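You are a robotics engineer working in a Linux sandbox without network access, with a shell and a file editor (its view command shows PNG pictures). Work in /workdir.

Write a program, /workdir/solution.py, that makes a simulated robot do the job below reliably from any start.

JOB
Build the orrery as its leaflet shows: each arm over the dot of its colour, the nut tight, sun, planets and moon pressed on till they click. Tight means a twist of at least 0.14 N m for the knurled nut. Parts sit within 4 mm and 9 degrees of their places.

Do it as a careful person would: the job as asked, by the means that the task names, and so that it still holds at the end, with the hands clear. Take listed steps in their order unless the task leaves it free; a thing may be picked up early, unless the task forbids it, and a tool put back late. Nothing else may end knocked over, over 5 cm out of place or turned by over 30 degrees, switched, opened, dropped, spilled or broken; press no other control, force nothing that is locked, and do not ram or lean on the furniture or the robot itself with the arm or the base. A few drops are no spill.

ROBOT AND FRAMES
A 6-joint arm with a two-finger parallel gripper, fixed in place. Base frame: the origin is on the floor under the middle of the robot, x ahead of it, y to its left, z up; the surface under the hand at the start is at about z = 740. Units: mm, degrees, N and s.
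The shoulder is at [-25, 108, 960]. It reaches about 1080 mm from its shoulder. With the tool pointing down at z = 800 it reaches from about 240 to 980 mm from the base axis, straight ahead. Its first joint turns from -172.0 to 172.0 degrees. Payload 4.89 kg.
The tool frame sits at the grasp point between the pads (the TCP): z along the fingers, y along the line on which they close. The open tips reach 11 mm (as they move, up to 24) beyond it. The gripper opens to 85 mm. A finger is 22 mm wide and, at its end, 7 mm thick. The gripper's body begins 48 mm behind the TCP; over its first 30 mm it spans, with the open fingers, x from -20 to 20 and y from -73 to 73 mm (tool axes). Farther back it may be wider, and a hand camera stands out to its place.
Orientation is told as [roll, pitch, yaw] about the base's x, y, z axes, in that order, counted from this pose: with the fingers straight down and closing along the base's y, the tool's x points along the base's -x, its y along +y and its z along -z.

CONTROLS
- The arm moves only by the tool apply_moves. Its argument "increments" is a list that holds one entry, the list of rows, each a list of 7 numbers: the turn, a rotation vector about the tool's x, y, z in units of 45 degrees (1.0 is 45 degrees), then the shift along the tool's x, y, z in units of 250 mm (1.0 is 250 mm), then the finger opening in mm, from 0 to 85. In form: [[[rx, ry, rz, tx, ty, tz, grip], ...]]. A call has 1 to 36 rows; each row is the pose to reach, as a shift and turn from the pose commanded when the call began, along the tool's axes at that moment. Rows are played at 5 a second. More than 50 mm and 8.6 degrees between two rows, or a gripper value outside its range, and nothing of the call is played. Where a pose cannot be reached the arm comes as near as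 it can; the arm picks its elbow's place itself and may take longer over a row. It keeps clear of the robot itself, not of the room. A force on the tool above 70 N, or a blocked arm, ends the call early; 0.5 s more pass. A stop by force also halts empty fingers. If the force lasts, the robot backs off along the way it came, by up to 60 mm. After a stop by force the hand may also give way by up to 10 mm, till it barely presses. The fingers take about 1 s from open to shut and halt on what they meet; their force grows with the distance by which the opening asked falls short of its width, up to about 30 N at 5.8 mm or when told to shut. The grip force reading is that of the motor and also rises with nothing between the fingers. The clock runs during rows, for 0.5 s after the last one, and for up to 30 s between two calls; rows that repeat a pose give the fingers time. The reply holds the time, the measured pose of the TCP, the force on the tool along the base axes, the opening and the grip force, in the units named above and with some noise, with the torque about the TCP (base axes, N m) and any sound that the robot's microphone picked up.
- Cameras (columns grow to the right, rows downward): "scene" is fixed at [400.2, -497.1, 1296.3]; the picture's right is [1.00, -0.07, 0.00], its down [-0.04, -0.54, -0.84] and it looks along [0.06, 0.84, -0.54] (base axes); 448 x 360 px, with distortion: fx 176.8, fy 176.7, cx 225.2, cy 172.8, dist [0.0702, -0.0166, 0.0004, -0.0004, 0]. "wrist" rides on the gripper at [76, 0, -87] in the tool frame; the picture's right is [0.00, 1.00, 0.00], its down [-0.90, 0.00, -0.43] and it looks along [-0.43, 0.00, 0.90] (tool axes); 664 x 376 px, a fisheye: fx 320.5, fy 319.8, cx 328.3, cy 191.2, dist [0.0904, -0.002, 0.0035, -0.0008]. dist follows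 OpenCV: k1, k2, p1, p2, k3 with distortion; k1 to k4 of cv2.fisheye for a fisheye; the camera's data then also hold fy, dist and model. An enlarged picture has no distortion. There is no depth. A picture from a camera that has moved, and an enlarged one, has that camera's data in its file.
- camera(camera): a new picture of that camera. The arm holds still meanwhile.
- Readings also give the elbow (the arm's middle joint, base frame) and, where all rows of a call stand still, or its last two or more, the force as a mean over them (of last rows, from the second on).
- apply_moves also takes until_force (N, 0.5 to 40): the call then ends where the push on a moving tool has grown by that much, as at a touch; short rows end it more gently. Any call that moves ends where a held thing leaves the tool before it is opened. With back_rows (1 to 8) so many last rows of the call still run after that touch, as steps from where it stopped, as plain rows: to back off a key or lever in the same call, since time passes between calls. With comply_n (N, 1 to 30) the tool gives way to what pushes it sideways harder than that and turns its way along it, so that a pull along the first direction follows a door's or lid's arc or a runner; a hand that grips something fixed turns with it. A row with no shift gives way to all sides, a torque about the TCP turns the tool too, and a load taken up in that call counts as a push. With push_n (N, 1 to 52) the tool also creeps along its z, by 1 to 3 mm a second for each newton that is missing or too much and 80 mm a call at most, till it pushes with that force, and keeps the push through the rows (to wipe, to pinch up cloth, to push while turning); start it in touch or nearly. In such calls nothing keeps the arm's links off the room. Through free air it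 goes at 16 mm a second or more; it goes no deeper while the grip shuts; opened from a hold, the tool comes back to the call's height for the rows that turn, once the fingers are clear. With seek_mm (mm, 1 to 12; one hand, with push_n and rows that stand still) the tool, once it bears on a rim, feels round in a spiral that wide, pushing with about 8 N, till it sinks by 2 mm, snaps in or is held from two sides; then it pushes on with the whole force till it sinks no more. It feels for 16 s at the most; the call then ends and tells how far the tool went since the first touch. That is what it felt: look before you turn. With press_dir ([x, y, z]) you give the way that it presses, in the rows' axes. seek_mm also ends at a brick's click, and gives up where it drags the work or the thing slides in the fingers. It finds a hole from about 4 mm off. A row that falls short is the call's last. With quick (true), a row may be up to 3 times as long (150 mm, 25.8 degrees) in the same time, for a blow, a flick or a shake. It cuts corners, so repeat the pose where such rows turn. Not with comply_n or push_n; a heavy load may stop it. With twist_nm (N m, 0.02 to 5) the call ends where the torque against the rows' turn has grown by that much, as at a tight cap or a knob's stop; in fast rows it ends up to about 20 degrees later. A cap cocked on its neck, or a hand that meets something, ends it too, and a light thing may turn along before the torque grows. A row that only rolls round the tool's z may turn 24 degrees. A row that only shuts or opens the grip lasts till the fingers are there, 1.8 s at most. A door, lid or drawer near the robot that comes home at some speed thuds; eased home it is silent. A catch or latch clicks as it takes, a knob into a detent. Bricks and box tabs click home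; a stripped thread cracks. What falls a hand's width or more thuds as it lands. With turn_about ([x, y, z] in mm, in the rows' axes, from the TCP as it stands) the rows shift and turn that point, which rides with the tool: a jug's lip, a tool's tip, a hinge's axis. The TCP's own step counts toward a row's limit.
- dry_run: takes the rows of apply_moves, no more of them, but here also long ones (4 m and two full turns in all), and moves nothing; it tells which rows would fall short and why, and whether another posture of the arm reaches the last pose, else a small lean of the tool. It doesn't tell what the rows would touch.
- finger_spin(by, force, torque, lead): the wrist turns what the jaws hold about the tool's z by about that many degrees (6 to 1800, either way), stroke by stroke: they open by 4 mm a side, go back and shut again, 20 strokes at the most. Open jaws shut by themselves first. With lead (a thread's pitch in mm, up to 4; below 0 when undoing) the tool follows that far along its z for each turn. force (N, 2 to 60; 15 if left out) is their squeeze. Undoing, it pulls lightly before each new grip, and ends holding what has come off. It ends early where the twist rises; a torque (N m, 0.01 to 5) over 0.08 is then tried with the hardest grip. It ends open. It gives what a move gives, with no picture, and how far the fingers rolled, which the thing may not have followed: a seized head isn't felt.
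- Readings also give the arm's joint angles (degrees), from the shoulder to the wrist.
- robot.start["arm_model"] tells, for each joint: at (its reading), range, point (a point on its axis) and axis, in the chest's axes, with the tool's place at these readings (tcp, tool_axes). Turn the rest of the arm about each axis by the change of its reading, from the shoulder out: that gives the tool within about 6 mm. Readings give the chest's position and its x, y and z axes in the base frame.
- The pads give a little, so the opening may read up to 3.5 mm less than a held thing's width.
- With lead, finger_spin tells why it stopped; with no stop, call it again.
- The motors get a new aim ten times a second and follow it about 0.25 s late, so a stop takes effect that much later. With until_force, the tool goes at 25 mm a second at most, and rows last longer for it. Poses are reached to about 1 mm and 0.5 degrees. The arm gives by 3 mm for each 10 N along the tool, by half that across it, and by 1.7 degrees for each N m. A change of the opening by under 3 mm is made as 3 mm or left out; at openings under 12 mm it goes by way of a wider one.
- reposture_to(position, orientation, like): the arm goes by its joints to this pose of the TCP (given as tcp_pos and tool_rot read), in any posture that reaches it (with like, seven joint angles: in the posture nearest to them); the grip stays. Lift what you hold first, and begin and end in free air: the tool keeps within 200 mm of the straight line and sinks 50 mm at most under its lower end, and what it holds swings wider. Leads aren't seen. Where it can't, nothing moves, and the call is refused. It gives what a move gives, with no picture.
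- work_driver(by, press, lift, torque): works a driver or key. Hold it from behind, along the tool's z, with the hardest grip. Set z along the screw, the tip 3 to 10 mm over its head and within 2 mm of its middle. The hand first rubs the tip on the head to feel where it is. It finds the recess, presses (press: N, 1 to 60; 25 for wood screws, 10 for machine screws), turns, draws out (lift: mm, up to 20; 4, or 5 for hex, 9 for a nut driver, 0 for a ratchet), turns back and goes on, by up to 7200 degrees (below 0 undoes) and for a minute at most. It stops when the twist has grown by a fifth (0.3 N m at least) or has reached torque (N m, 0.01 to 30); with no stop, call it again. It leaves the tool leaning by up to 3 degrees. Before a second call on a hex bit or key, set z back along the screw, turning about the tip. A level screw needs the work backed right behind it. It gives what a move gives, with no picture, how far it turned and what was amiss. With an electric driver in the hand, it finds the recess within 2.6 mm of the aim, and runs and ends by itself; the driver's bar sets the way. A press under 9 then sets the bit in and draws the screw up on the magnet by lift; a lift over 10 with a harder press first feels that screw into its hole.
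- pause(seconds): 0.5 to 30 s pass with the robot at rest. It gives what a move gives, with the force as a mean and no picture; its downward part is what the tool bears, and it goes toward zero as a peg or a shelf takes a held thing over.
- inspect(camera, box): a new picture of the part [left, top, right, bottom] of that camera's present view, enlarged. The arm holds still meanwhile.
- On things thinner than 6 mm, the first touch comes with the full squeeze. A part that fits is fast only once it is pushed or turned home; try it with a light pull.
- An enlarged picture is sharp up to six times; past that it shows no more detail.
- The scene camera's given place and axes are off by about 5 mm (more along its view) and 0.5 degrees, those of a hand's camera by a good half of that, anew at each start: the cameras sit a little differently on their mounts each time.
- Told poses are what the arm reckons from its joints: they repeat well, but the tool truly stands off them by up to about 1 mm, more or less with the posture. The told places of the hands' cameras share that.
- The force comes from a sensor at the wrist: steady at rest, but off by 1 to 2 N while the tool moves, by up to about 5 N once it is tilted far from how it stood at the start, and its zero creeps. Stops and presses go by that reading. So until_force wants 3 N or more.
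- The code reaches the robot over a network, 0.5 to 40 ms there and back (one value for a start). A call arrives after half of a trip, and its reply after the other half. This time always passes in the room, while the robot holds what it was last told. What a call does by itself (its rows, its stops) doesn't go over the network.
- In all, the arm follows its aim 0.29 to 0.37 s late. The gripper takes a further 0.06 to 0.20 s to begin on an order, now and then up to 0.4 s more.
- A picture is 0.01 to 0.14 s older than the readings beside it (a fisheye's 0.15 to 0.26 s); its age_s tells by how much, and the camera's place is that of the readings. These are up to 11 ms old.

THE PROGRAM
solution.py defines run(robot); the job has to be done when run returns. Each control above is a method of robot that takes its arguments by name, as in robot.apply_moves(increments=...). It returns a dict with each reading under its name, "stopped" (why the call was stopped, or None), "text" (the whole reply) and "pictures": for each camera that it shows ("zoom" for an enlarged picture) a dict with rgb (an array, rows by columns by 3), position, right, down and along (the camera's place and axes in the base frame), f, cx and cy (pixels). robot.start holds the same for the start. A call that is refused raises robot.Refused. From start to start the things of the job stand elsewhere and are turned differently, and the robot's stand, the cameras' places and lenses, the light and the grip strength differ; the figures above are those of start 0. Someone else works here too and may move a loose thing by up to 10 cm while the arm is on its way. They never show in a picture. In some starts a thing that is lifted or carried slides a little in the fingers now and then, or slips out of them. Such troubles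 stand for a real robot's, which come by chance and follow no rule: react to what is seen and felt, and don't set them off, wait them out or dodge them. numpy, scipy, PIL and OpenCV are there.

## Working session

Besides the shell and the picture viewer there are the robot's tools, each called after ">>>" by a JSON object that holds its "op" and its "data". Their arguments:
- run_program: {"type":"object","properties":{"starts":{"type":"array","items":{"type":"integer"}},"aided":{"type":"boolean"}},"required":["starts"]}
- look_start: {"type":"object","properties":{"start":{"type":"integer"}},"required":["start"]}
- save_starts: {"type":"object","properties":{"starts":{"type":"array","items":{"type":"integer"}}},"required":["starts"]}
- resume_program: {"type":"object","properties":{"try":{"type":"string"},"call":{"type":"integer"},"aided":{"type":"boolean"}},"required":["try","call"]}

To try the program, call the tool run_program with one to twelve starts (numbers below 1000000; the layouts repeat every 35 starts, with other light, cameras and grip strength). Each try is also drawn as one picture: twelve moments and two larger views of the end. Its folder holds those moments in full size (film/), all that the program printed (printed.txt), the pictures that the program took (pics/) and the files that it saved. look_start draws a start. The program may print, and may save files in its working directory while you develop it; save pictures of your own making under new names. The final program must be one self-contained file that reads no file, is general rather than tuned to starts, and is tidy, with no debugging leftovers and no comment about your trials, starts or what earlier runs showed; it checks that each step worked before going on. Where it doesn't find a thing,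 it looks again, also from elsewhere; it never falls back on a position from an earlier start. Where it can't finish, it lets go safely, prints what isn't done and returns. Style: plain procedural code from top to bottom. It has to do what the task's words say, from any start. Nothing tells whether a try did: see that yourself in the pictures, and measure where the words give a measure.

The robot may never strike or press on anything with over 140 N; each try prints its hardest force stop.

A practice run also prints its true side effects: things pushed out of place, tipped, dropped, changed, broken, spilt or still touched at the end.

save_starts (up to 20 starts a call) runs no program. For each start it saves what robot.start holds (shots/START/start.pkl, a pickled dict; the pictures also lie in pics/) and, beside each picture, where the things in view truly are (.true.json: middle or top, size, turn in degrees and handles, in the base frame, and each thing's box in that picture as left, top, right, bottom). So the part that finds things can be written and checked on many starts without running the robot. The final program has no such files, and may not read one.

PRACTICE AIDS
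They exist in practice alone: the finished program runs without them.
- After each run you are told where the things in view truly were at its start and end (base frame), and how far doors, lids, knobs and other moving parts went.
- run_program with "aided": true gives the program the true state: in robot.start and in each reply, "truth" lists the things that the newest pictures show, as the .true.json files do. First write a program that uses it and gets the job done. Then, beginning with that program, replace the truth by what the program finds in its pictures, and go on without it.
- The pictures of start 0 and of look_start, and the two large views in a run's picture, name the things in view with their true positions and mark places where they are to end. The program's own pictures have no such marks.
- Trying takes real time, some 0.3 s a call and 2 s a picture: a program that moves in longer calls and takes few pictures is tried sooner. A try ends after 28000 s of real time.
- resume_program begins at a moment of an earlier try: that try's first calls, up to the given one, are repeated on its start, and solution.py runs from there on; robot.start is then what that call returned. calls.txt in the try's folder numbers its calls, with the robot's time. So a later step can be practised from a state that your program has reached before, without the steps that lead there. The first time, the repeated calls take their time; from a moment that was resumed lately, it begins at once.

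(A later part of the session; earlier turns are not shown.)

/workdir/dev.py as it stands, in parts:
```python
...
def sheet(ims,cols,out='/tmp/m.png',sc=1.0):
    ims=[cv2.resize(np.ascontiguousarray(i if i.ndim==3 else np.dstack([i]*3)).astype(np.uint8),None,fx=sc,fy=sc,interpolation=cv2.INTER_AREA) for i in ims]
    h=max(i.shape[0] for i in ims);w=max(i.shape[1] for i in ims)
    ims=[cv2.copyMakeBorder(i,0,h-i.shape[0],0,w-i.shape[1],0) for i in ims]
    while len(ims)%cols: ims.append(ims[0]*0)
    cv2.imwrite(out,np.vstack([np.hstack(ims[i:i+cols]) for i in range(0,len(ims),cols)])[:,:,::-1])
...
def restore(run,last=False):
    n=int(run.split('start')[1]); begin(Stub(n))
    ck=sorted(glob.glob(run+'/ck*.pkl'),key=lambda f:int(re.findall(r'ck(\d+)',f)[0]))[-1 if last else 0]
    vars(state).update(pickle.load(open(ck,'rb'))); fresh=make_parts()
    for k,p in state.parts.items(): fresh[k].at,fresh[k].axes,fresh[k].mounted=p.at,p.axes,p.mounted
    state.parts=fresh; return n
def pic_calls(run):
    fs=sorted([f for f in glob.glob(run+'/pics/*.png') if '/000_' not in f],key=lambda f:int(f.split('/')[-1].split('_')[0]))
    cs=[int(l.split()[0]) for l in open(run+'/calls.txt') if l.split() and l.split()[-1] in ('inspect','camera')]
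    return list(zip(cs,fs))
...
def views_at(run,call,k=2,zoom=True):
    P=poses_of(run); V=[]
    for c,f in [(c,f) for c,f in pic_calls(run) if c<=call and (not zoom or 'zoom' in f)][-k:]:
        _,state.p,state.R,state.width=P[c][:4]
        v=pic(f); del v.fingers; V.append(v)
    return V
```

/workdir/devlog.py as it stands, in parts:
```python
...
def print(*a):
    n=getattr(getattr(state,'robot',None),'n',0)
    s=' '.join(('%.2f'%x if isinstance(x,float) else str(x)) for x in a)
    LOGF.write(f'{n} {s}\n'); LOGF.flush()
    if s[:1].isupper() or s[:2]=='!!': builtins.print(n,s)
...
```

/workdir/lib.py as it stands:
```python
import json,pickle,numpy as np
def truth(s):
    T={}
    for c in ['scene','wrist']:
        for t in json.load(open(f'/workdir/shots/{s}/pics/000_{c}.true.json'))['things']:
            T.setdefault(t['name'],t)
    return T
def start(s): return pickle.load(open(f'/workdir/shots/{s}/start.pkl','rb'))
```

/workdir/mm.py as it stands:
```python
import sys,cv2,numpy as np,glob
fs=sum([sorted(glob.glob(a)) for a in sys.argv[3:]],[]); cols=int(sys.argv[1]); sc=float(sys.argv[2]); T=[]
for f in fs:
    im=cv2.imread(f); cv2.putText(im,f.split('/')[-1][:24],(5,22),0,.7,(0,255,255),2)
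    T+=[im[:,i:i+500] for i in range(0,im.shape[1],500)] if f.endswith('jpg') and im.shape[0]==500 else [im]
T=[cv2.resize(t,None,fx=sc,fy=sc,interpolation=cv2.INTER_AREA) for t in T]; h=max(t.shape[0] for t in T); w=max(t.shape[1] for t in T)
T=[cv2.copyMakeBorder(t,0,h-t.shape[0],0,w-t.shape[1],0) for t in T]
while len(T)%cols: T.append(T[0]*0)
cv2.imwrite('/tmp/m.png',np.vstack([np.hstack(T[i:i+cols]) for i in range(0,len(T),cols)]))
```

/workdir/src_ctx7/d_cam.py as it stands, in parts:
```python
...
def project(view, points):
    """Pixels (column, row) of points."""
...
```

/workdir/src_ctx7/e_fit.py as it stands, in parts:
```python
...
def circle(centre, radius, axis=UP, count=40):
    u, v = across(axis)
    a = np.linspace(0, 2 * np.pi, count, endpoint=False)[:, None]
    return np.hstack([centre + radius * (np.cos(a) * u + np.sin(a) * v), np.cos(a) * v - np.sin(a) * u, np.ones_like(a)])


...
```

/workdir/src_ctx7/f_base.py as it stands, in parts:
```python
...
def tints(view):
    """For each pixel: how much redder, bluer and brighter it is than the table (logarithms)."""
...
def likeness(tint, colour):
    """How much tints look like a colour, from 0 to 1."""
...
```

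>>> {"op": "run_program", "data": {"starts": [0,1,2,4,6,22,24,28], "aided": true}}

```text
start 0: the program ran to its end; ended at 2327 s after 931 calls; force stops 0; side effects: none; picture: runs/028_start0/film.png
truly, at the start (base frame, mm): orrery base middle [776.0, 249.0, 812.0], turned -34.0 degrees; gear wheel middle [683.0, 10.0, 745.0], turned -117.0 degrees; purple arm middle [672.0, 343.0, 786.0], turned 32.0 degrees; orange arm middle [481.0, 239.0, 780.0], turned -47.0 degrees; red arm middle [510.0, 421.0, 774.0], turned 44.0 degrees; blue arm middle [634.0, 429.0, 768.0], turned 21.0 degrees; green arm middle [915.0, 298.0, 762.0], turned -45.0 degrees; black arm middle [604.0, 206.0, 756.0], turned -142.0 degrees; purple planet middle [671.0, 64.0, 755.0], turned 78.0 degrees; orange planet middle [888.0, -3.0, 765.0], turned -91.0 degrees; red planet middle [947.0, 213.0, 747.0], turned -102.0 degrees; blue planet middle [1033.0, 84.0, 761.0], turned -141.0 degrees; green planet middle [803.0, 39.0, 748.0], turned 170.0 degrees; black planet middle [774.0, -30.0, 746.0], turned 139.0 degrees; knurled nut middle [805.0, 412.0, 746.0], turned 7.0 degrees; yellow sun middle [875.0, 104.0, 756.0], turned 30.0 degrees
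truly, at the end (base frame, mm): orrery base middle [776.0, 249.0, 812.0], turned -34.0 degrees; gear wheel middle [776.0, 249.0, 785.0], turned 25.0 degrees; purple arm middle [784.0, 319.0, 835.0], turned 84.0 degrees; orange arm middle [826.0, 215.0, 841.0], turned -35.0 degrees; red arm middle [732.0, 228.0, 850.0], turned -155.0 degrees; blue arm middle [827.0, 272.0, 852.0], turned 25.0 degrees; green arm middle [750.0, 268.0, 860.0], turned 145.0 degrees; black arm middle [774.0, 224.0, 866.0], turned -96.0 degrees; purple planet middle [792.0, 391.0, 888.0], turned 139.0 degrees; orange planet middle [879.0, 179.0, 891.0], turned -69.0 degrees; red planet middle [686.0, 205.0, 890.0], turned 40.0 degrees; blue planet middle [855.0, 284.0, 886.0], turned -74.0 degrees; white moon middle [884.0, 297.0, 881.0], turned 82.0 degrees; green planet middle [721.0, 288.0, 889.0], turned -167.0 degrees; black planet middle [770.0, 197.0, 886.0], turned -169.0 degrees; knurled nut middle [776.0, 249.0, 869.0], turned -7.0 degrees
0 Plan ['red arm', 'black arm', 'gear'] ['red arm', 'green planet']
150 Blue planet: it is hemmed in, so others go first.
164 Moon: the moon is no longer in the fingers.
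325 Moon: the fingers did not close on the moon.
347 !! stopped in row 28: the held thing left the tool; the commanded pose is now the measured one [751.4, 5.3, 873.0] 0.00
347 !! heard thud
347 Moon: the moon is no longer in the fingers.
460 !! heard thud
462 Gear: injected drop at [767.9 227.3 924.2]: [([759.0, 192.0, 768.0], 0)].
520 Base shoved before red arm [ 30. -47.   0.]
523 Red arm: injected drop at [540.7 348.4 946.3]: [([532.0, 348.0, 774.0], 0)].
593 !! heard thud
595 Black arm: injected drop at [662.7 233.  927.5]: [([688.0, 237.0, 756.0], 0)].
606 !! stopped in row 6: the held thing left the tool; the commanded pose is now the measured one [671.7, 260.8, 912.3] 0.00
606 !! heard thud
606 Black arm: the black arm is no longer in the fingers.
622 Black arm: something stands where the part was to be set down.
719 Base shoved before green planet [-54.6  31.4   0. ]
727 Green planet: the pin for the green planet is not where it should be.
931 The orrery is built.

start 1: the program ran to its end; ended at 1880 s after 732 calls; force stops 0; side effects: none; picture: runs/028_start1/film.png
truly, at the start (base frame, mm): orrery base middle [757.0, 311.0, 812.0], turned -45.0 degrees; gear wheel middle [731.0, 75.0, 745.0], turned 78.0 degrees; purple arm middle [737.0, 497.0, 786.0], turned 56.0 degrees; orange arm middle [507.0, 531.0, 780.0], turned 24.0 degrees; red arm middle [605.0, 640.0, 774.0], turned -64.0 degrees; blue arm middle [502.0, 405.0, 768.0], turned 37.0 degrees; green arm middle [822.0, 442.0, 762.0], turned 117.0 degrees; black arm middle [568.0, 199.0, 756.0], turned 61.0 degrees; purple planet middle [1045.0, 119.0, 755.0], turned 61.0 degrees; orange planet middle [891.0, 283.0, 753.0], turned 17.0 degrees; red planet middle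 [958.0, 339.0, 747.0], turned 86.0 degrees; blue planet middle [658.0, 263.0, 749.0], turned -39.0 degrees; green planet middle [815.0, 167.0, 748.0], turned 48.0 degrees; black planet middle [992.0, 121.0, 746.0], turned -166.0 degrees; knurled nut middle [676.0, 189.0, 746.0], turned 147.0 degrees; yellow sun middle [696.0, 118.0, 756.0], turned -108.0 degrees
truly, at the end (base frame, mm): orrery base middle [757.0, 311.0, 812.0], turned -45.0 degrees; gear wheel middle [757.0, 311.0, 785.0], turned 131.0 degrees; purple arm middle [777.0, 379.0, 835.0], turned 74.0 degrees; orange arm middle [800.0, 269.0, 841.0], turned -45.0 degrees; red arm middle [709.0, 298.0, 850.0], turned -165.0 degrees; blue arm middle [811.0, 324.0, 852.0], turned 14.0 degrees; green arm middle [734.0, 335.0, 860.0], turned 135.0 degrees; black arm middle [749.0, 288.0, 866.0], turned -107.0 degrees; purple planet middle [798.0, 449.0, 888.0], turned -81.0 degrees; orange planet middle [846.0, 225.0, 891.0], turned -138.0 degrees; red planet middle [660.0, 284.0, 890.0], turned -58.0 degrees; blue planet middle [840.0, 331.0, 886.0], turned -94.0 degrees; white moon middle [871.0, 339.0, 881.0], turned -92.0 degrees; green planet middle [709.0, 360.0, 889.0], turned -13.0 degrees; black planet middle [741.0, 262.0, 886.0], turned -54.0 degrees; knurled nut middle [757.0, 311.0, 869.0], turned 85.0 degrees
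0 Plan ['purple arm', 'black arm'] ['nut', 'blue planet']
233 Black planet: it is hemmed in, so others go first.
314 !! heard thud
316 Purple arm: injected drop at [730.3 383.3 925.6]: [([730.0, 469.0, 786.0], 0)].
423 !! heard thud
425 Black arm: injected drop at [601.4 208.3 928.1]: [([593.0, 206.0, 756.0], 0)].
453 Base shoved before nut [  9.4 -25.5   0. ]
568 Base shoved before blue planet [59.9  2.4  0. ]
568 Blue planet: there is no room to mount the blue planet as it is held.
591 Blue planet: the pin for the blue planet is not where it should be.
732 The orrery is built.

start 2: the program ran to its end; ended at 1885 s after 742 calls; force stops 0; side effects: none; picture: runs/028_start2/film.png
truly, at the start (base frame, mm): orrery base middle [615.0, 311.0, 812.0], turned -45.0 degrees; gear wheel middle [684.0, 187.0, 745.0], turned -33.0 degrees; purple arm middle [540.0, 120.0, 786.0], turned -14.0 degrees; orange arm middle [406.0, 564.0, 780.0], turned 28.0 degrees; red arm middle [370.0, 382.0, 774.0], turned 31.0 degrees; blue arm middle [484.0, 413.0, 768.0], turned -43.0 degrees; green arm middle [581.0, 510.0, 762.0], turned -168.0 degrees; black arm middle [444.0, 212.0, 756.0], turned -173.0 degrees; purple planet middle [948.0, 185.0, 755.0], turned -55.0 degrees; orange planet middle [760.0, 120.0, 765.0], turned -127.0 degrees; blue planet middle [677.0, 433.0, 749.0], turned 93.0 degrees; knurled nut middle [578.0, -50.0, 746.0], turned -119.0 degrees; yellow sun middle [688.0, 179.0, 765.0], turned 127.0 degrees; green candle middle [191.0, 474.0, 795.0], turned -45.0 degrees; green candle middle [148.0, 431.0, 795.0], turned -45.0 degrees; green candle middle [233.0, 516.0, 795.0], turned -45.0 degrees
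truly, at the end (base frame, mm): orrery base middle [615.0, 311.0, 812.0], turned -45.0 degrees; gear wheel middle [615.0, 311.0, 785.0], turned 16.0 degrees; purple arm middle [635.0, 379.0, 835.0], turned 74.0 degrees; orange arm middle [658.0, 269.0, 841.0], turned -45.0 degrees; red arm middle [568.0, 298.0, 850.0], turned -165.0 degrees; blue arm middle [669.0, 324.0, 852.0], turned 14.0 degrees; green arm middle [593.0, 335.0, 860.0], turned 134.0 degrees; black arm middle [608.0, 288.0, 866.0], turned -108.0 degrees; purple planet middle [657.0, 449.0, 888.0], turned 142.0 degrees; orange planet middle [704.0, 225.0, 891.0], turned -109.0 degrees; red planet middle [519.0, 285.0, 890.0], turned 164.0 degrees; blue planet middle [699.0, 332.0, 886.0], turned 51.0 degrees; white moon middle [729.0, 339.0, 881.0], turned 63.0 degrees; green planet middle [568.0, 360.0, 889.0], turned 13.0 degrees; black planet middle [600.0, 262.0, 886.0], turned 127.0 degrees; knurled nut middle [615.0, 311.0, 869.0], turned -38.0 degrees
0 Plan ['green arm', 'purple arm'] ['black arm', 'green planet']
49 Sun: it is hemmed in, so others go first.
335 Purple arm: injected drop at [572.7 271.6 930.1]: [([633.0, 159.0, 756.0], 85)].
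434 Green arm: injected drop at [610.8 520.5 926.9]: [([621.0, 509.0, 762.0], 0)].
462 Base shoved before black arm [-58.1  14.7   0. ]
537 Base shoved before green planet [-37.2   9.7   0. ]
546 Green planet: the pin for the green planet is not where it should be.
742 The orrery is built.

start 4: the program ran to its end; ended at 2160 s after 789 calls; force stops 0; side effects: none; picture: runs/028_start4/film.png
truly, at the start (base frame, mm): orrery base middle [719.0, 260.0, 812.0], turned 48.0 degrees; gear wheel middle [753.0, -107.0, 745.0], turned -80.0 degrees; purple arm middle [543.0, 168.0, 786.0], turned -71.0 degrees; orange arm middle [449.0, 410.0, 780.0], turned 49.0 degrees; red arm middle [619.0, 345.0, 774.0], turned -147.0 degrees; blue arm middle [455.0, 308.0, 768.0], turned -115.0 degrees; green arm middle [608.0, 459.0, 762.0], turned 171.0 degrees; black arm middle [529.0, 32.0, 756.0], turned 127.0 degrees; purple planet middle [841.0, 82.0, 767.0], turned 148.0 degrees; orange planet middle [742.0, 37.0, 753.0], turned 159.0 degrees; red planet middle [613.0, 59.0, 747.0], turned 146.0 degrees; blue planet middle [806.0, 367.0, 749.0], turned -6.0 degrees; white moon middle [850.0, 307.0, 746.0], turned 37.0 degrees; black planet middle [833.0, 209.0, 746.0], turned 8.0 degrees; knurled nut middle [655.0, 115.0, 746.0], turned 72.0 degrees; yellow sun middle [1043.0, 87.0, 756.0], turned 45.0 degrees
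truly, at the end (base frame, mm): orrery base middle [719.0, 260.0, 812.0], turned 48.0 degrees; gear wheel middle [720.0, 260.0, 785.0], turned -130.0 degrees; purple arm middle [651.0, 276.0, 835.0], turned 167.0 degrees; orange arm middle [759.0, 306.0, 841.0], turned 48.0 degrees; red arm middle [735.0, 213.0, 850.0], turned -72.0 degrees; blue arm middle [703.0, 313.0, 852.0], turned 108.0 degrees; green arm middle [697.0, 236.0, 860.0], turned -132.0 degrees; black arm middle [743.0, 254.0, 866.0], turned -14.0 degrees; purple planet middle [580.0, 294.0, 887.0], turned -158.0 degrees; orange planet middle [800.0, 353.0, 892.0], turned 54.0 degrees; red planet middle [750.0, 165.0, 890.0], turned -53.0 degrees; blue planet middle [694.0, 342.0, 886.0], turned -149.0 degrees; white moon middle [684.0, 372.0, 881.0], turned 92.0 degrees; green planet middle [673.0, 210.0, 888.0], turned -87.0 degrees; black planet middle [770.0, 247.0, 886.0], turned 9.0 degrees; knurled nut middle [719.0, 260.0, 869.0], turned 82.0 degrees
0 Plan ['purple arm', 'orange arm'] ['orange arm', 'black planet']
272 !! heard thud
274 Purple arm: injected drop at [607.5 244.1 930.2]: [([573.0, 186.0, 786.0], 0)].
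303 Base shoved before orange arm [-50.  -13.1   0. ]
304 !! heard thud
306 Orange arm: injected drop at [646.2 252.7 930.1]: [([645.0, 342.0, 802.0], 24)].
377 !! stopped in row 10: the held thing left the tool; the commanded pose is now the measured one [679.5, 335.8, 927.7] 0.00
377 !! heard thud
377 Red arm: the red arm is no longer in the fingers.
404 !! stopped in row 10: the held thing left the tool; the commanded pose is now the measured one [604.4, 234.2, 930.2] 0.00
404 Red arm: the red arm is no longer in the fingers.
417 !! stopped in row 6: the held thing left the tool; the commanded pose is now the measured one [594.1, 106.1, 906.6] 0.00
417 Red arm: the red arm is no longer in the fingers.
516 !! stopped in row 5: the held thing left the tool; the commanded pose is now the measured one [563.9, 105.3, 897.5] 0.00
516 Nut: the nut is no longer in the fingers.
552 Base shoved before black planet [15.7 65.8  0. ]
561 Black planet: the pin for the black planet is not where it should be.
789 The orrery is built.

start 6: the program ran to its end; ended at 2098 s after 754 calls; force stops 0; side effects: none; picture: runs/028_start6/film.png
truly, at the start (base frame, mm): orrery base middle [754.0, 292.0, 812.0], turned 49.0 degrees; gear wheel middle [1027.0, 14.0, 745.0], turned -169.0 degrees; purple arm middle [496.0, 283.0, 786.0], turned -134.0 degrees; orange arm middle [439.0, 408.0, 780.0], turned 49.0 degrees; red arm middle [439.0, 492.0, 774.0], turned 51.0 degrees; blue arm middle [519.0, 389.0, 768.0], turned 48.0 degrees; green arm middle [610.0, 376.0, 762.0], turned 62.0 degrees; black arm middle [574.0, 82.0, 756.0], turned -99.0 degrees; purple planet middle [795.0, 149.0, 755.0], turned -152.0 degrees; orange planet middle [802.0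, -70.0, 753.0], turned 74.0 degrees; red planet middle [621.0, 158.0, 747.0], turned 67.0 degrees; blue planet middle [923.0, 247.0, 749.0], turned -138.0 degrees; white moon middle [951.0, 189.0, 746.0], turned 53.0 degrees; green planet middle [882.0, 216.0, 748.0], turned 111.0 degrees; black planet middle [567.0, 268.0, 746.0], turned -157.0 degrees; knurled nut middle [678.0, 431.0, 746.0], turned -152.0 degrees
truly, at the end (base frame, mm): orrery base middle [754.0, 292.0, 812.0], turned 49.0 degrees; gear wheel middle [755.0, 292.0, 785.0], turned -133.0 degrees; purple arm middle [686.0, 308.0, 835.0], turned 168.0 degrees; orange arm middle [794.0, 338.0, 841.0], turned 48.0 degrees; red arm middle [771.0, 246.0, 849.0], turned -71.0 degrees; blue arm middle [738.0, 346.0, 852.0], turned 108.0 degrees; green arm middle [733.0, 268.0, 860.0], turned -132.0 degrees; black arm middle [778.0, 287.0, 866.0], turned -14.0 degrees; purple planet middle [615.0, 325.0, 888.0], turned 88.0 degrees; orange planet middle [836.0, 386.0, 891.0], turned 11.0 degrees; red planet middle [788.0, 198.0, 889.0], turned -17.0 degrees; blue planet middle [729.0, 374.0, 886.0], turned 175.0 degrees; white moon middle [719.0, 405.0, 881.0], turned 166.0 degrees; green planet middle [709.0, 242.0, 889.0], turned 11.0 degrees; black planet middle [805.0, 280.0, 886.0], turned 85.0 degrees; knurled nut middle [754.0, 292.0, 869.0], turned -141.0 degrees
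0 Plan ['green arm', 'blue arm'] ['purple arm', 'red planet']
274 Base shoved before purple arm [-22.1  10.2   0. ]
338 !! heard thud
340 Blue arm: injected drop at [634.2 317.3 926.4]: [([542.0, 361.0, 750.0], 94)].
399 !! heard thud
401 Green arm: injected drop at [703.8 306.  932.9]: [([687.0, 389.0, 762.0], 0)].
415 Green arm: something stands where the part was to be set down.
632 Base shoved before red planet [ 12.1 -39.6   0. ]
641 Red planet: the pin for the red planet is not where it should be.
754 The orrery is built.

start 22: the program ran to its end; ended at 2008 s after 762 calls; force stops 0; side effects: none; picture: runs/028_start22/film.png
truly, at the start (base frame, mm): orrery base middle [486.0, 642.0, 812.0], turned 134.0 degrees; gear wheel middle [294.0, 465.0, 745.0], turned -130.0 degrees; purple arm middle [286.0, 950.0, 786.0], turned -9.0 degrees; orange arm middle [108.0, 800.0, 780.0], turned 25.0 degrees; red arm middle [310.0, 759.0, 774.0], turned -132.0 degrees; blue arm middle [166.0, 746.0, 768.0], turned 42.0 degrees; green arm middle [374.0, 565.0, 762.0], turned -70.0 degrees; black arm middle [279.0, 584.0, 756.0], turned -142.0 degrees; purple planet middle [635.0, 446.0, 755.0], turned 62.0 degrees; orange planet middle [635.0, 570.0, 753.0], turned 103.0 degrees; red planet middle [562.0, 501.0, 759.0], turned -24.0 degrees; blue planet middle [428.0, 344.0, 749.0], turned 18.0 degrees; white moon middle [430.0, 486.0, 746.0], turned 145.0 degrees; green planet middle [713.0, 532.0, 748.0], turned -148.0 degrees; black planet middle [375.0, 484.0, 746.0], turned -76.0 degrees; knurled nut middle [749.0, 482.0, 746.0], turned -30.0 degrees
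truly, at the end (base frame, mm): orrery base middle [486.0, 642.0, 812.0], turned 134.0 degrees; gear wheel middle [487.0, 642.0, 785.0], turned -169.0 degrees; purple arm middle [467.0, 575.0, 835.0], turned -106.0 degrees; orange arm middle [444.0, 685.0, 841.0], turned 134.0 degrees; red arm middle [534.0, 654.0, 850.0], turned 14.0 degrees; blue arm middle [432.0, 630.0, 852.0], turned -167.0 degrees; green arm middle [509.0, 618.0, 861.0], turned -47.0 degrees; black arm middle [494.0, 666.0, 866.0], turned 72.0 degrees; purple planet middle [447.0, 505.0, 888.0], turned 180.0 degrees; orange planet middle [399.0, 731.0, 890.0], turned 47.0 degrees; red planet middle [583.0, 667.0, 890.0], turned -152.0 degrees; blue planet middle [403.0, 624.0, 886.0], turned -142.0 degrees; white moon middle [372.0, 617.0, 881.0], turned -164.0 degrees; green planet middle [533.0, 592.0, 889.0], turned 91.0 degrees; black planet middle [502.0, 692.0, 886.0], turned -16.0 degrees; knurled nut middle [486.0, 642.0, 869.0], turned -16.0 degrees
0 Plan ['blue arm', 'orange arm'] ['nut', 'orange planet']
75 !! out of reach [362.3, 354.7, 791.3]
75 Sun: the hand met something on its way down.
115 Red planet: it is hemmed in, so others go first.
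301 !! heard thud
303 Orange arm: injected drop at [ 54.6 750.  876. ]: [([94.0, 762.0, 780.0], 0)].
426 !! heard thud
428 Blue arm: injected drop at [333.  671.4 925.9]: [([292.0, 712.0, 770.0], 2)].
488 Base shoved before nut [ 13.8 -40.3   0. ]
659 Base shoved before orange planet [7.  8.4 0. ]
668 Orange planet: the pin for the orange planet is not where it should be.
762 The orrery is built.

start 24: the program ran to its end; ended at 1420 s after 561 calls; force stops 0; side effects: none; picture: runs/028_start24/film.png
truly, at the start (base frame, mm): orrery base middle [721.0, 205.0, 812.0], turned -45.0 degrees; gear wheel middle [806.0, 301.0, 745.0], turned 62.0 degrees; purple arm middle [494.0, 264.0, 786.0], turned 39.0 degrees; orange arm middle [535.0, 148.0, 780.0], turned -129.0 degrees; red arm middle [505.0, 402.0, 774.0], turned 12.0 degrees; blue arm middle [633.0, 468.0, 768.0], turned -34.0 degrees; green arm middle [586.0, 67.0, 762.0], turned 44.0 degrees; black arm middle [407.0, 337.0, 756.0], turned 135.0 degrees; purple planet middle [1005.0, 8.0, 755.0], turned 128.0 degrees; orange planet middle [707.0, -9.0, 753.0], turned 167.0 degrees; blue planet middle [724.0, -47.0, 749.0], turned 78.0 degrees; white moon middle [917.0, 216.0, 746.0], turned -154.0 degrees; green planet middle [800.0, -49.0, 748.0], turned -173.0 degrees; black planet middle [997.0, 68.0, 752.0], turned -120.0 degrees; knurled nut middle [1054.0, 48.0, 746.0], turned 146.0 degrees; yellow sun middle [796.0, 283.0, 764.0], turned 68.0 degrees
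truly, at the end (base frame, mm): orrery base middle [721.0, 205.0, 812.0], turned -45.0 degrees; gear wheel middle [721.0, 205.0, 785.0], turned 14.0 degrees; purple arm middle [739.0, 273.0, 836.0], turned 75.0 degrees; orange arm middle [764.0, 164.0, 842.0], turned -44.0 degrees; red arm middle [674.0, 191.0, 848.0], turned -163.0 degrees; blue arm middle [774.0, 221.0, 853.0], turned 17.0 degrees; green arm middle [698.0, 228.0, 860.0], turned 136.0 degrees; black arm middle [715.0, 180.0, 865.0], turned -104.0 degrees; purple planet middle [661.0, 38.0, 755.0], turned 127.0 degrees; orange planet middle [648.0, -21.0, 759.0], turned 3.0 degrees; red planet middle [541.0, 240.0, 753.0], turned 127.0 degrees; blue planet middle [697.0, -82.0, 755.0], turned 37.0 degrees; white moon middle [506.0, 193.0, 751.0], turned 106.0 degrees; green planet middle [768.0, -95.0, 754.0], turned 87.0 degrees; black planet middle [856.0, -107.0, 746.0], turned -78.0 degrees; knurled nut middle [872.0, -201.0, 754.0], turned 117.0 degrees
0 Plan ['blue arm', 'black arm'] ['nut', 'red planet']
362 !! heard thud
364 Blue arm: injected drop at [610.6 445.  927.5]: [([609.0, 458.0, 750.0], 94)].
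429 Black arm: injected drop at [460.  306.  927.1]: [([452.0, 361.0, 756.0], 0)].
456 Base shoved before nut [-39.4 -29.2   0. ]
457 !! stopped in row 8: the held thing left the tool; the commanded pose is now the measured one [777.2, -63.9, 923.6] 0.00
457 !! heard thud
457 Nut: the nut is no longer in the fingers.
484 Nut: the hand met something on its way down.
508 Nut: there is no way to take the nut for mounting.
525 Nut: there is no way to take the nut for mounting.
547 Nut: there is no way to take the nut for mounting.
554 Nut: the hand met something on its way down.
560 Nut: the hand met something on its way down.
561 Not mounted: nut, black planet, green planet, moon, blue planet, red planet, orange planet, purple planet, sun.

start 28: the program ran to its end; ended at 1880 s after 733 calls; force stops 0; side effects: none; picture: runs/028_start28/film.png
truly, at the start (base frame, mm): orrery base middle [652.0, 357.0, 812.0], turned -41.0 degrees; gear wheel middle [699.0, 517.0, 745.0], turned 45.0 degrees; purple arm middle [515.0, 462.0, 786.0], turned 40.0 degrees; orange arm middle [424.0, 529.0, 780.0], turned 41.0 degrees; red arm middle [494.0, 676.0, 774.0], turned 94.0 degrees; blue arm middle [515.0, 550.0, 768.0], turned -136.0 degrees; green arm middle [542.0, 212.0, 762.0], turned 2.0 degrees; black arm middle [442.0, 289.0, 756.0], turned 179.0 degrees; purple planet middle [798.0, 387.0, 755.0], turned -24.0 degrees; orange planet middle [711.0, 192.0, 753.0], turned -54.0 degrees; red planet middle [884.0, 214.0, 759.0], turned 24.0 degrees; blue planet middle [958.0, 184.0, 749.0], turned -44.0 degrees; white moon middle [537.0, 416.0, 746.0], turned 82.0 degrees; green planet middle [719.0, 271.0, 748.0], turned -26.0 degrees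; black planet middle [667.0, 131.0, 746.0], turned -55.0 degrees; knurled nut middle [1017.0, 218.0, 746.0], turned 132.0 degrees
truly, at the end (base frame, mm): orrery base middle [652.0, 357.0, 812.0], turned -41.0 degrees; gear wheel middle [652.0, 357.0, 785.0], turned 76.0 degrees; purple arm middle [667.0, 426.0, 835.0], turned 78.0 degrees; orange arm middle [698.0, 317.0, 841.0], turned -41.0 degrees; red arm middle [606.0, 341.0, 850.0], turned -161.0 degrees; blue arm middle [705.0, 374.0, 852.0], turned 18.0 degrees; green arm middle [627.0, 379.0, 861.0], turned 139.0 degrees; black arm middle [646.0, 333.0, 866.0], turned -103.0 degrees; purple planet middle [683.0, 497.0, 888.0], turned -126.0 degrees; orange planet middle [747.0, 276.0, 890.0], turned -176.0 degrees; red planet middle [558.0, 324.0, 890.0], turned 4.0 degrees; blue planet middle [734.0, 383.0, 886.0], turned 32.0 degrees; white moon middle [764.0, 393.0, 881.0], turned 21.0 degrees; green planet middle [601.0, 402.0, 889.0], turned -149.0 degrees; black planet middle [640.0, 306.0, 886.0], turned -155.0 degrees; knurled nut middle [652.0, 357.0, 869.0], turned 177.0 degrees
0 Plan ['black arm', 'green arm'] ['red arm', 'blue planet']
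49 Sun: it is hemmed in, so others go first.
104 Red planet: it is hemmed in, so others go first.
362 Base shoved before red arm [-4.7 12.3  0. ]
405 !! heard thud
407 Green arm: injected drop at [531.5 234.1 926.7]: [([546.0, 202.0, 762.0], 0)].
437 Black arm: injected drop at [483.3 292.8 926.9]: [([463.0, 267.0, 752.0], 90)].
585 Base shoved before blue planet [ 26.7 -45.8   0. ]
594 Blue planet: the pin for the blue planet is not where it should be.
733 The orrery is built.
```

```bash
cd /workdir && awk '$1>=448' runs/028_start24/log.txt | cut -c1-170; cd runs/028_start24; ls | grep -E '^n0(4[6-9]|5)'; python ../../mm.py 2 0.6 $(ls | grep -E '^n0(4[6-9]|5).*fallen' | head -8)
```

```text
452 see nut 0.98 [ 818.5 -167.2  739.8] 0.00
452 ready? nut  0.8 1000.0
452 take nut cost 0.8 lean 0 38.00 [ 818.5 -167.2  765.9]
455 width 26.40 27.00
456 Base shoved before nut [-39.4 -29.2   0. ]
456 mount plan nut 0.76
457 !! stopped in row 8: the held thing left the tool; the commanded pose is now the measured one [777.2, -63.9, 923.6] 0.00
457 !! heard thud
457 Nut: the nut is no longer in the fingers.
464 see fallen nut 0.04 [ 761.6 -102.6  759.5] 79.12
464 see nut not there [777.2 -63.9 740. ]
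478 see nut 0.22 [658.2  34.9 740.9] 0.00
478 see fallen nut 0.24 [668.8  41.5 754.4] 22.34
478 see nut not there [664.2  41.1 740. ]
482 see nut 0.56 [732.2 220.1 763.1] 0.00
482 see nut 0.34 [716.4 226.9 762.4] 0.00
482 see fallen nut 0.57 [756.5 162.8 764.6] 101.58
482 ready? nut lying 35.2 1000.0
482 take nut cost 35.2 lean 19 23 [765.9 166.3 779. ]
484 short [ 0.1 -0.  12.8]
484 Nut: the hand met something on its way down.
488 see nut 0.32 [748.4 200.7 741.4] 0.00
488 see nut 0.27 [795.6 166.4 739.1] 0.00
488 see fallen nut 0.49 [730.1 198.7 777. ] 90.93
488 see nut not there [756.5 162.8 764.6]
502 see nut 0.22 [664.8  45.5 740.9] 0.00
502 see nut 0.25 [646.6 -13.6 739.9] 0.00
502 see fallen nut 0.27 [670.6  43.7 753.5] 33.10
502 see nut not there [654.5  32.8 740. ]
508 see nut 0.19 [743.1 237.5 762.6] 0.00
508 see nut 0.25 [752.  185.5 763. ] 0.00
508 see fallen nut 0.58 [726.  217.6 767.6] 94.59
508 ready? nut lying 128.6 1000.0
508 Nut: there is no way to take the nut for mounting.
512 see nut 0.14 [691.7 238.1 762.4] 0.00
512 see nut 0.23 [728.1 254.8 762.7] 0.00
512 see fallen nut 0.43 [705.2 221.7 780.9] 78.13
512 see nut not there [726.  217.6 767.6]
525 see nut 0.17 [689.4 238.4 763.2] 0.00
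525 see nut 0.25 [750.8 248.8 739.7] 0.00
525 see fallen nut 0.51 [709.3 218.1 760.6] 89.49
525 ready? nut lying 103.0 1000.0
525 Nut: there is no way to take the nut for mounting.
529 see nut 0.16 [690.5 239.3 763.2] 0.00
529 see nut 0.19 [738.6 243.5 738.8] 0.00
529 see fallen nut 0.49 [718.5 217.9 758.7] 85.60
529 see nut not there [709.3 218.1 760.6]
543 see nut 0.31 [771.6 340.1 740. ] 0.00
543 see fallen nut 0.08 [827.5 330.2 744.6] 26.66
543 see nut not there [809.3 361.1 740. ]
547 see nut 0.25 [736.1 252.7 739.5] 0.00
547 see nut 0.19 [656.6 189.2 740.5] 0.00
547 see fallen nut 0.52 [712.8 181.6 781.7] 90.29
547 ready? nut lying 117.5 1000.0
547 Nut: there is no way to take the nut for mounting.
551 see nut 0.33 [661.4 216.1 764.2] 0.00
551 see nut 0.12 [708.2 164.1 739.6] 0.00
551 see fallen nut 0.53 [733.4 198.1 765.4] 89.77
551 ready? nut lying 84.7 1000.0
551 take nut cost 84.7 lean 17 38.00 [733.  200.7 781.6]
554 short [  0.4   0.  108.2]
554 Nut: the hand met something on its way down.
558 see nut 0.20 [766.6 224.7 740.1] 0.00
558 see nut 0.37 [699.3 245.4 763.7] 0.00
558 see fallen nut 0.52 [726.  196.5 773.2] 102.56
558 ready? nut lying 58.6 1000.0
558 take nut cost 58.6 lean 6 38.00 [731.2 199.6 787.9]
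560 short [ 0.1 -0.4 94.4]
560 Nut: the hand met something on its way down.
561 Not mounted: nut, black planet, green planet, moon, blue planet, red planet, orange planet, purple planet, sun.
n0464_fallen_nut.jpg
n0464_nut_not_there.jpg
n0478_fallen_nut.jpg
n0478_nut.jpg
n0478_nut_not_there.jpg
n0482_fallen_nut.jpg
n0482_nut.jpg
n0488_fallen_nut.jpg
n0488_nut.jpg
n0488_nut_not_there.jpg
n0502_fallen_nut.jpg
n0502_nut.jpg
n0502_nut_not_there.jpg
n0508_fallen_nut.jpg
n0508_nut.jpg
n0512_fallen_nut.jpg
n0512_nut.jpg
n0512_nut_not_there.jpg
n0525_fallen_nut.jpg
n0525_nut.jpg
n0529_fallen_nut.jpg
n0529_nut.jpg
n0529_nut_not_there.jpg
n0543_fallen_nut.jpg
n0543_nut.jpg
n0543_nut_not_there.jpg
n0547_fallen_nut.jpg
n0547_nut.jpg
n0551_fallen_nut.jpg
n0551_nut.jpg
n0558_fallen_nut.jpg
n0558_nut.jpg
```

View /tmp/m.png

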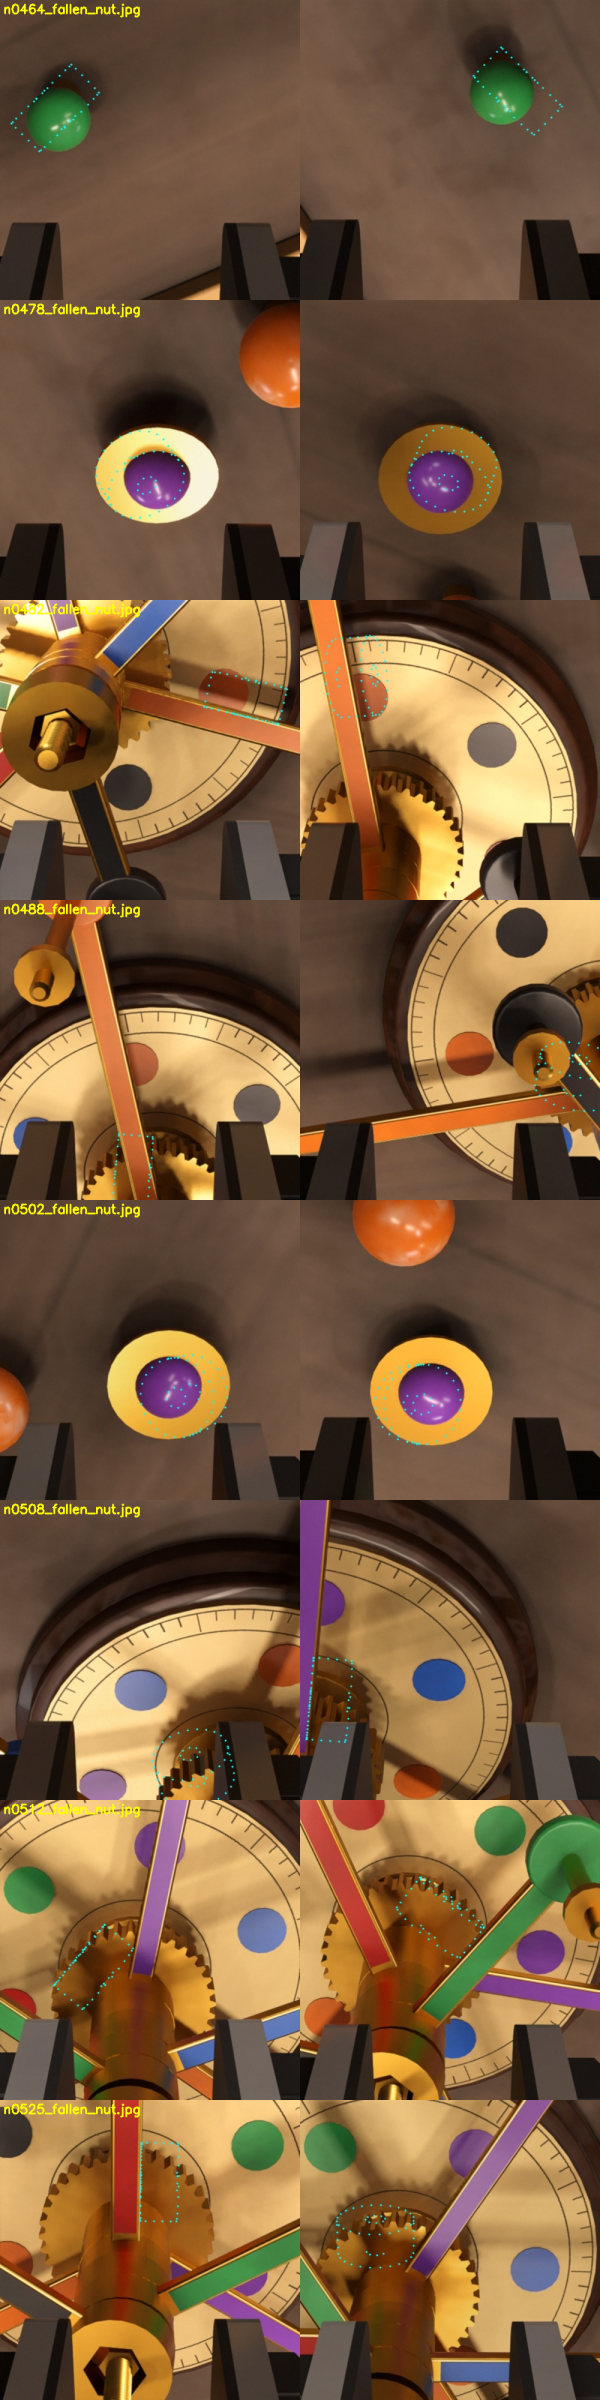

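```bash
cd /workdir && python - <<'EOF'
from dev import *
run='runs/028_start24'; restore(run); PC=[c for c,f in pic_calls(run) if 'zoom' in f]; print([c for c in PC if c>455])
ims=[]
for n in (474,498):
    V=views_at(run,n,4)
    for v in V:
        im=v.rgb.copy(); u=project(v,np.array([872,-201,754.])); cv2.circle(im,(int(u[0]),int(u[1])),45,(0,255,255),2)
        ims.append(cv2.resize(im,(400,400),interpolation=cv2.INTER_AREA))
        if n==474: ims.append(cv2.resize(np.uint8(255*likeness(tints(v),'brass')),(400,400),interpolation=cv2.INTER_AREA))
sheet(ims[:8],4)
EOF
```

```text
[462, 464, 466, 468, 470, 472, 475, 478, 480, 482, 486, 488, 490, 492, 494, 496, 499, 502, 505, 508, 510, 512, 514, 516, 518, 520, 523, 525, 527, 529, 531, 533, 535, 537, 540, 543, 545, 547, 549, 551, 556, 558]
```

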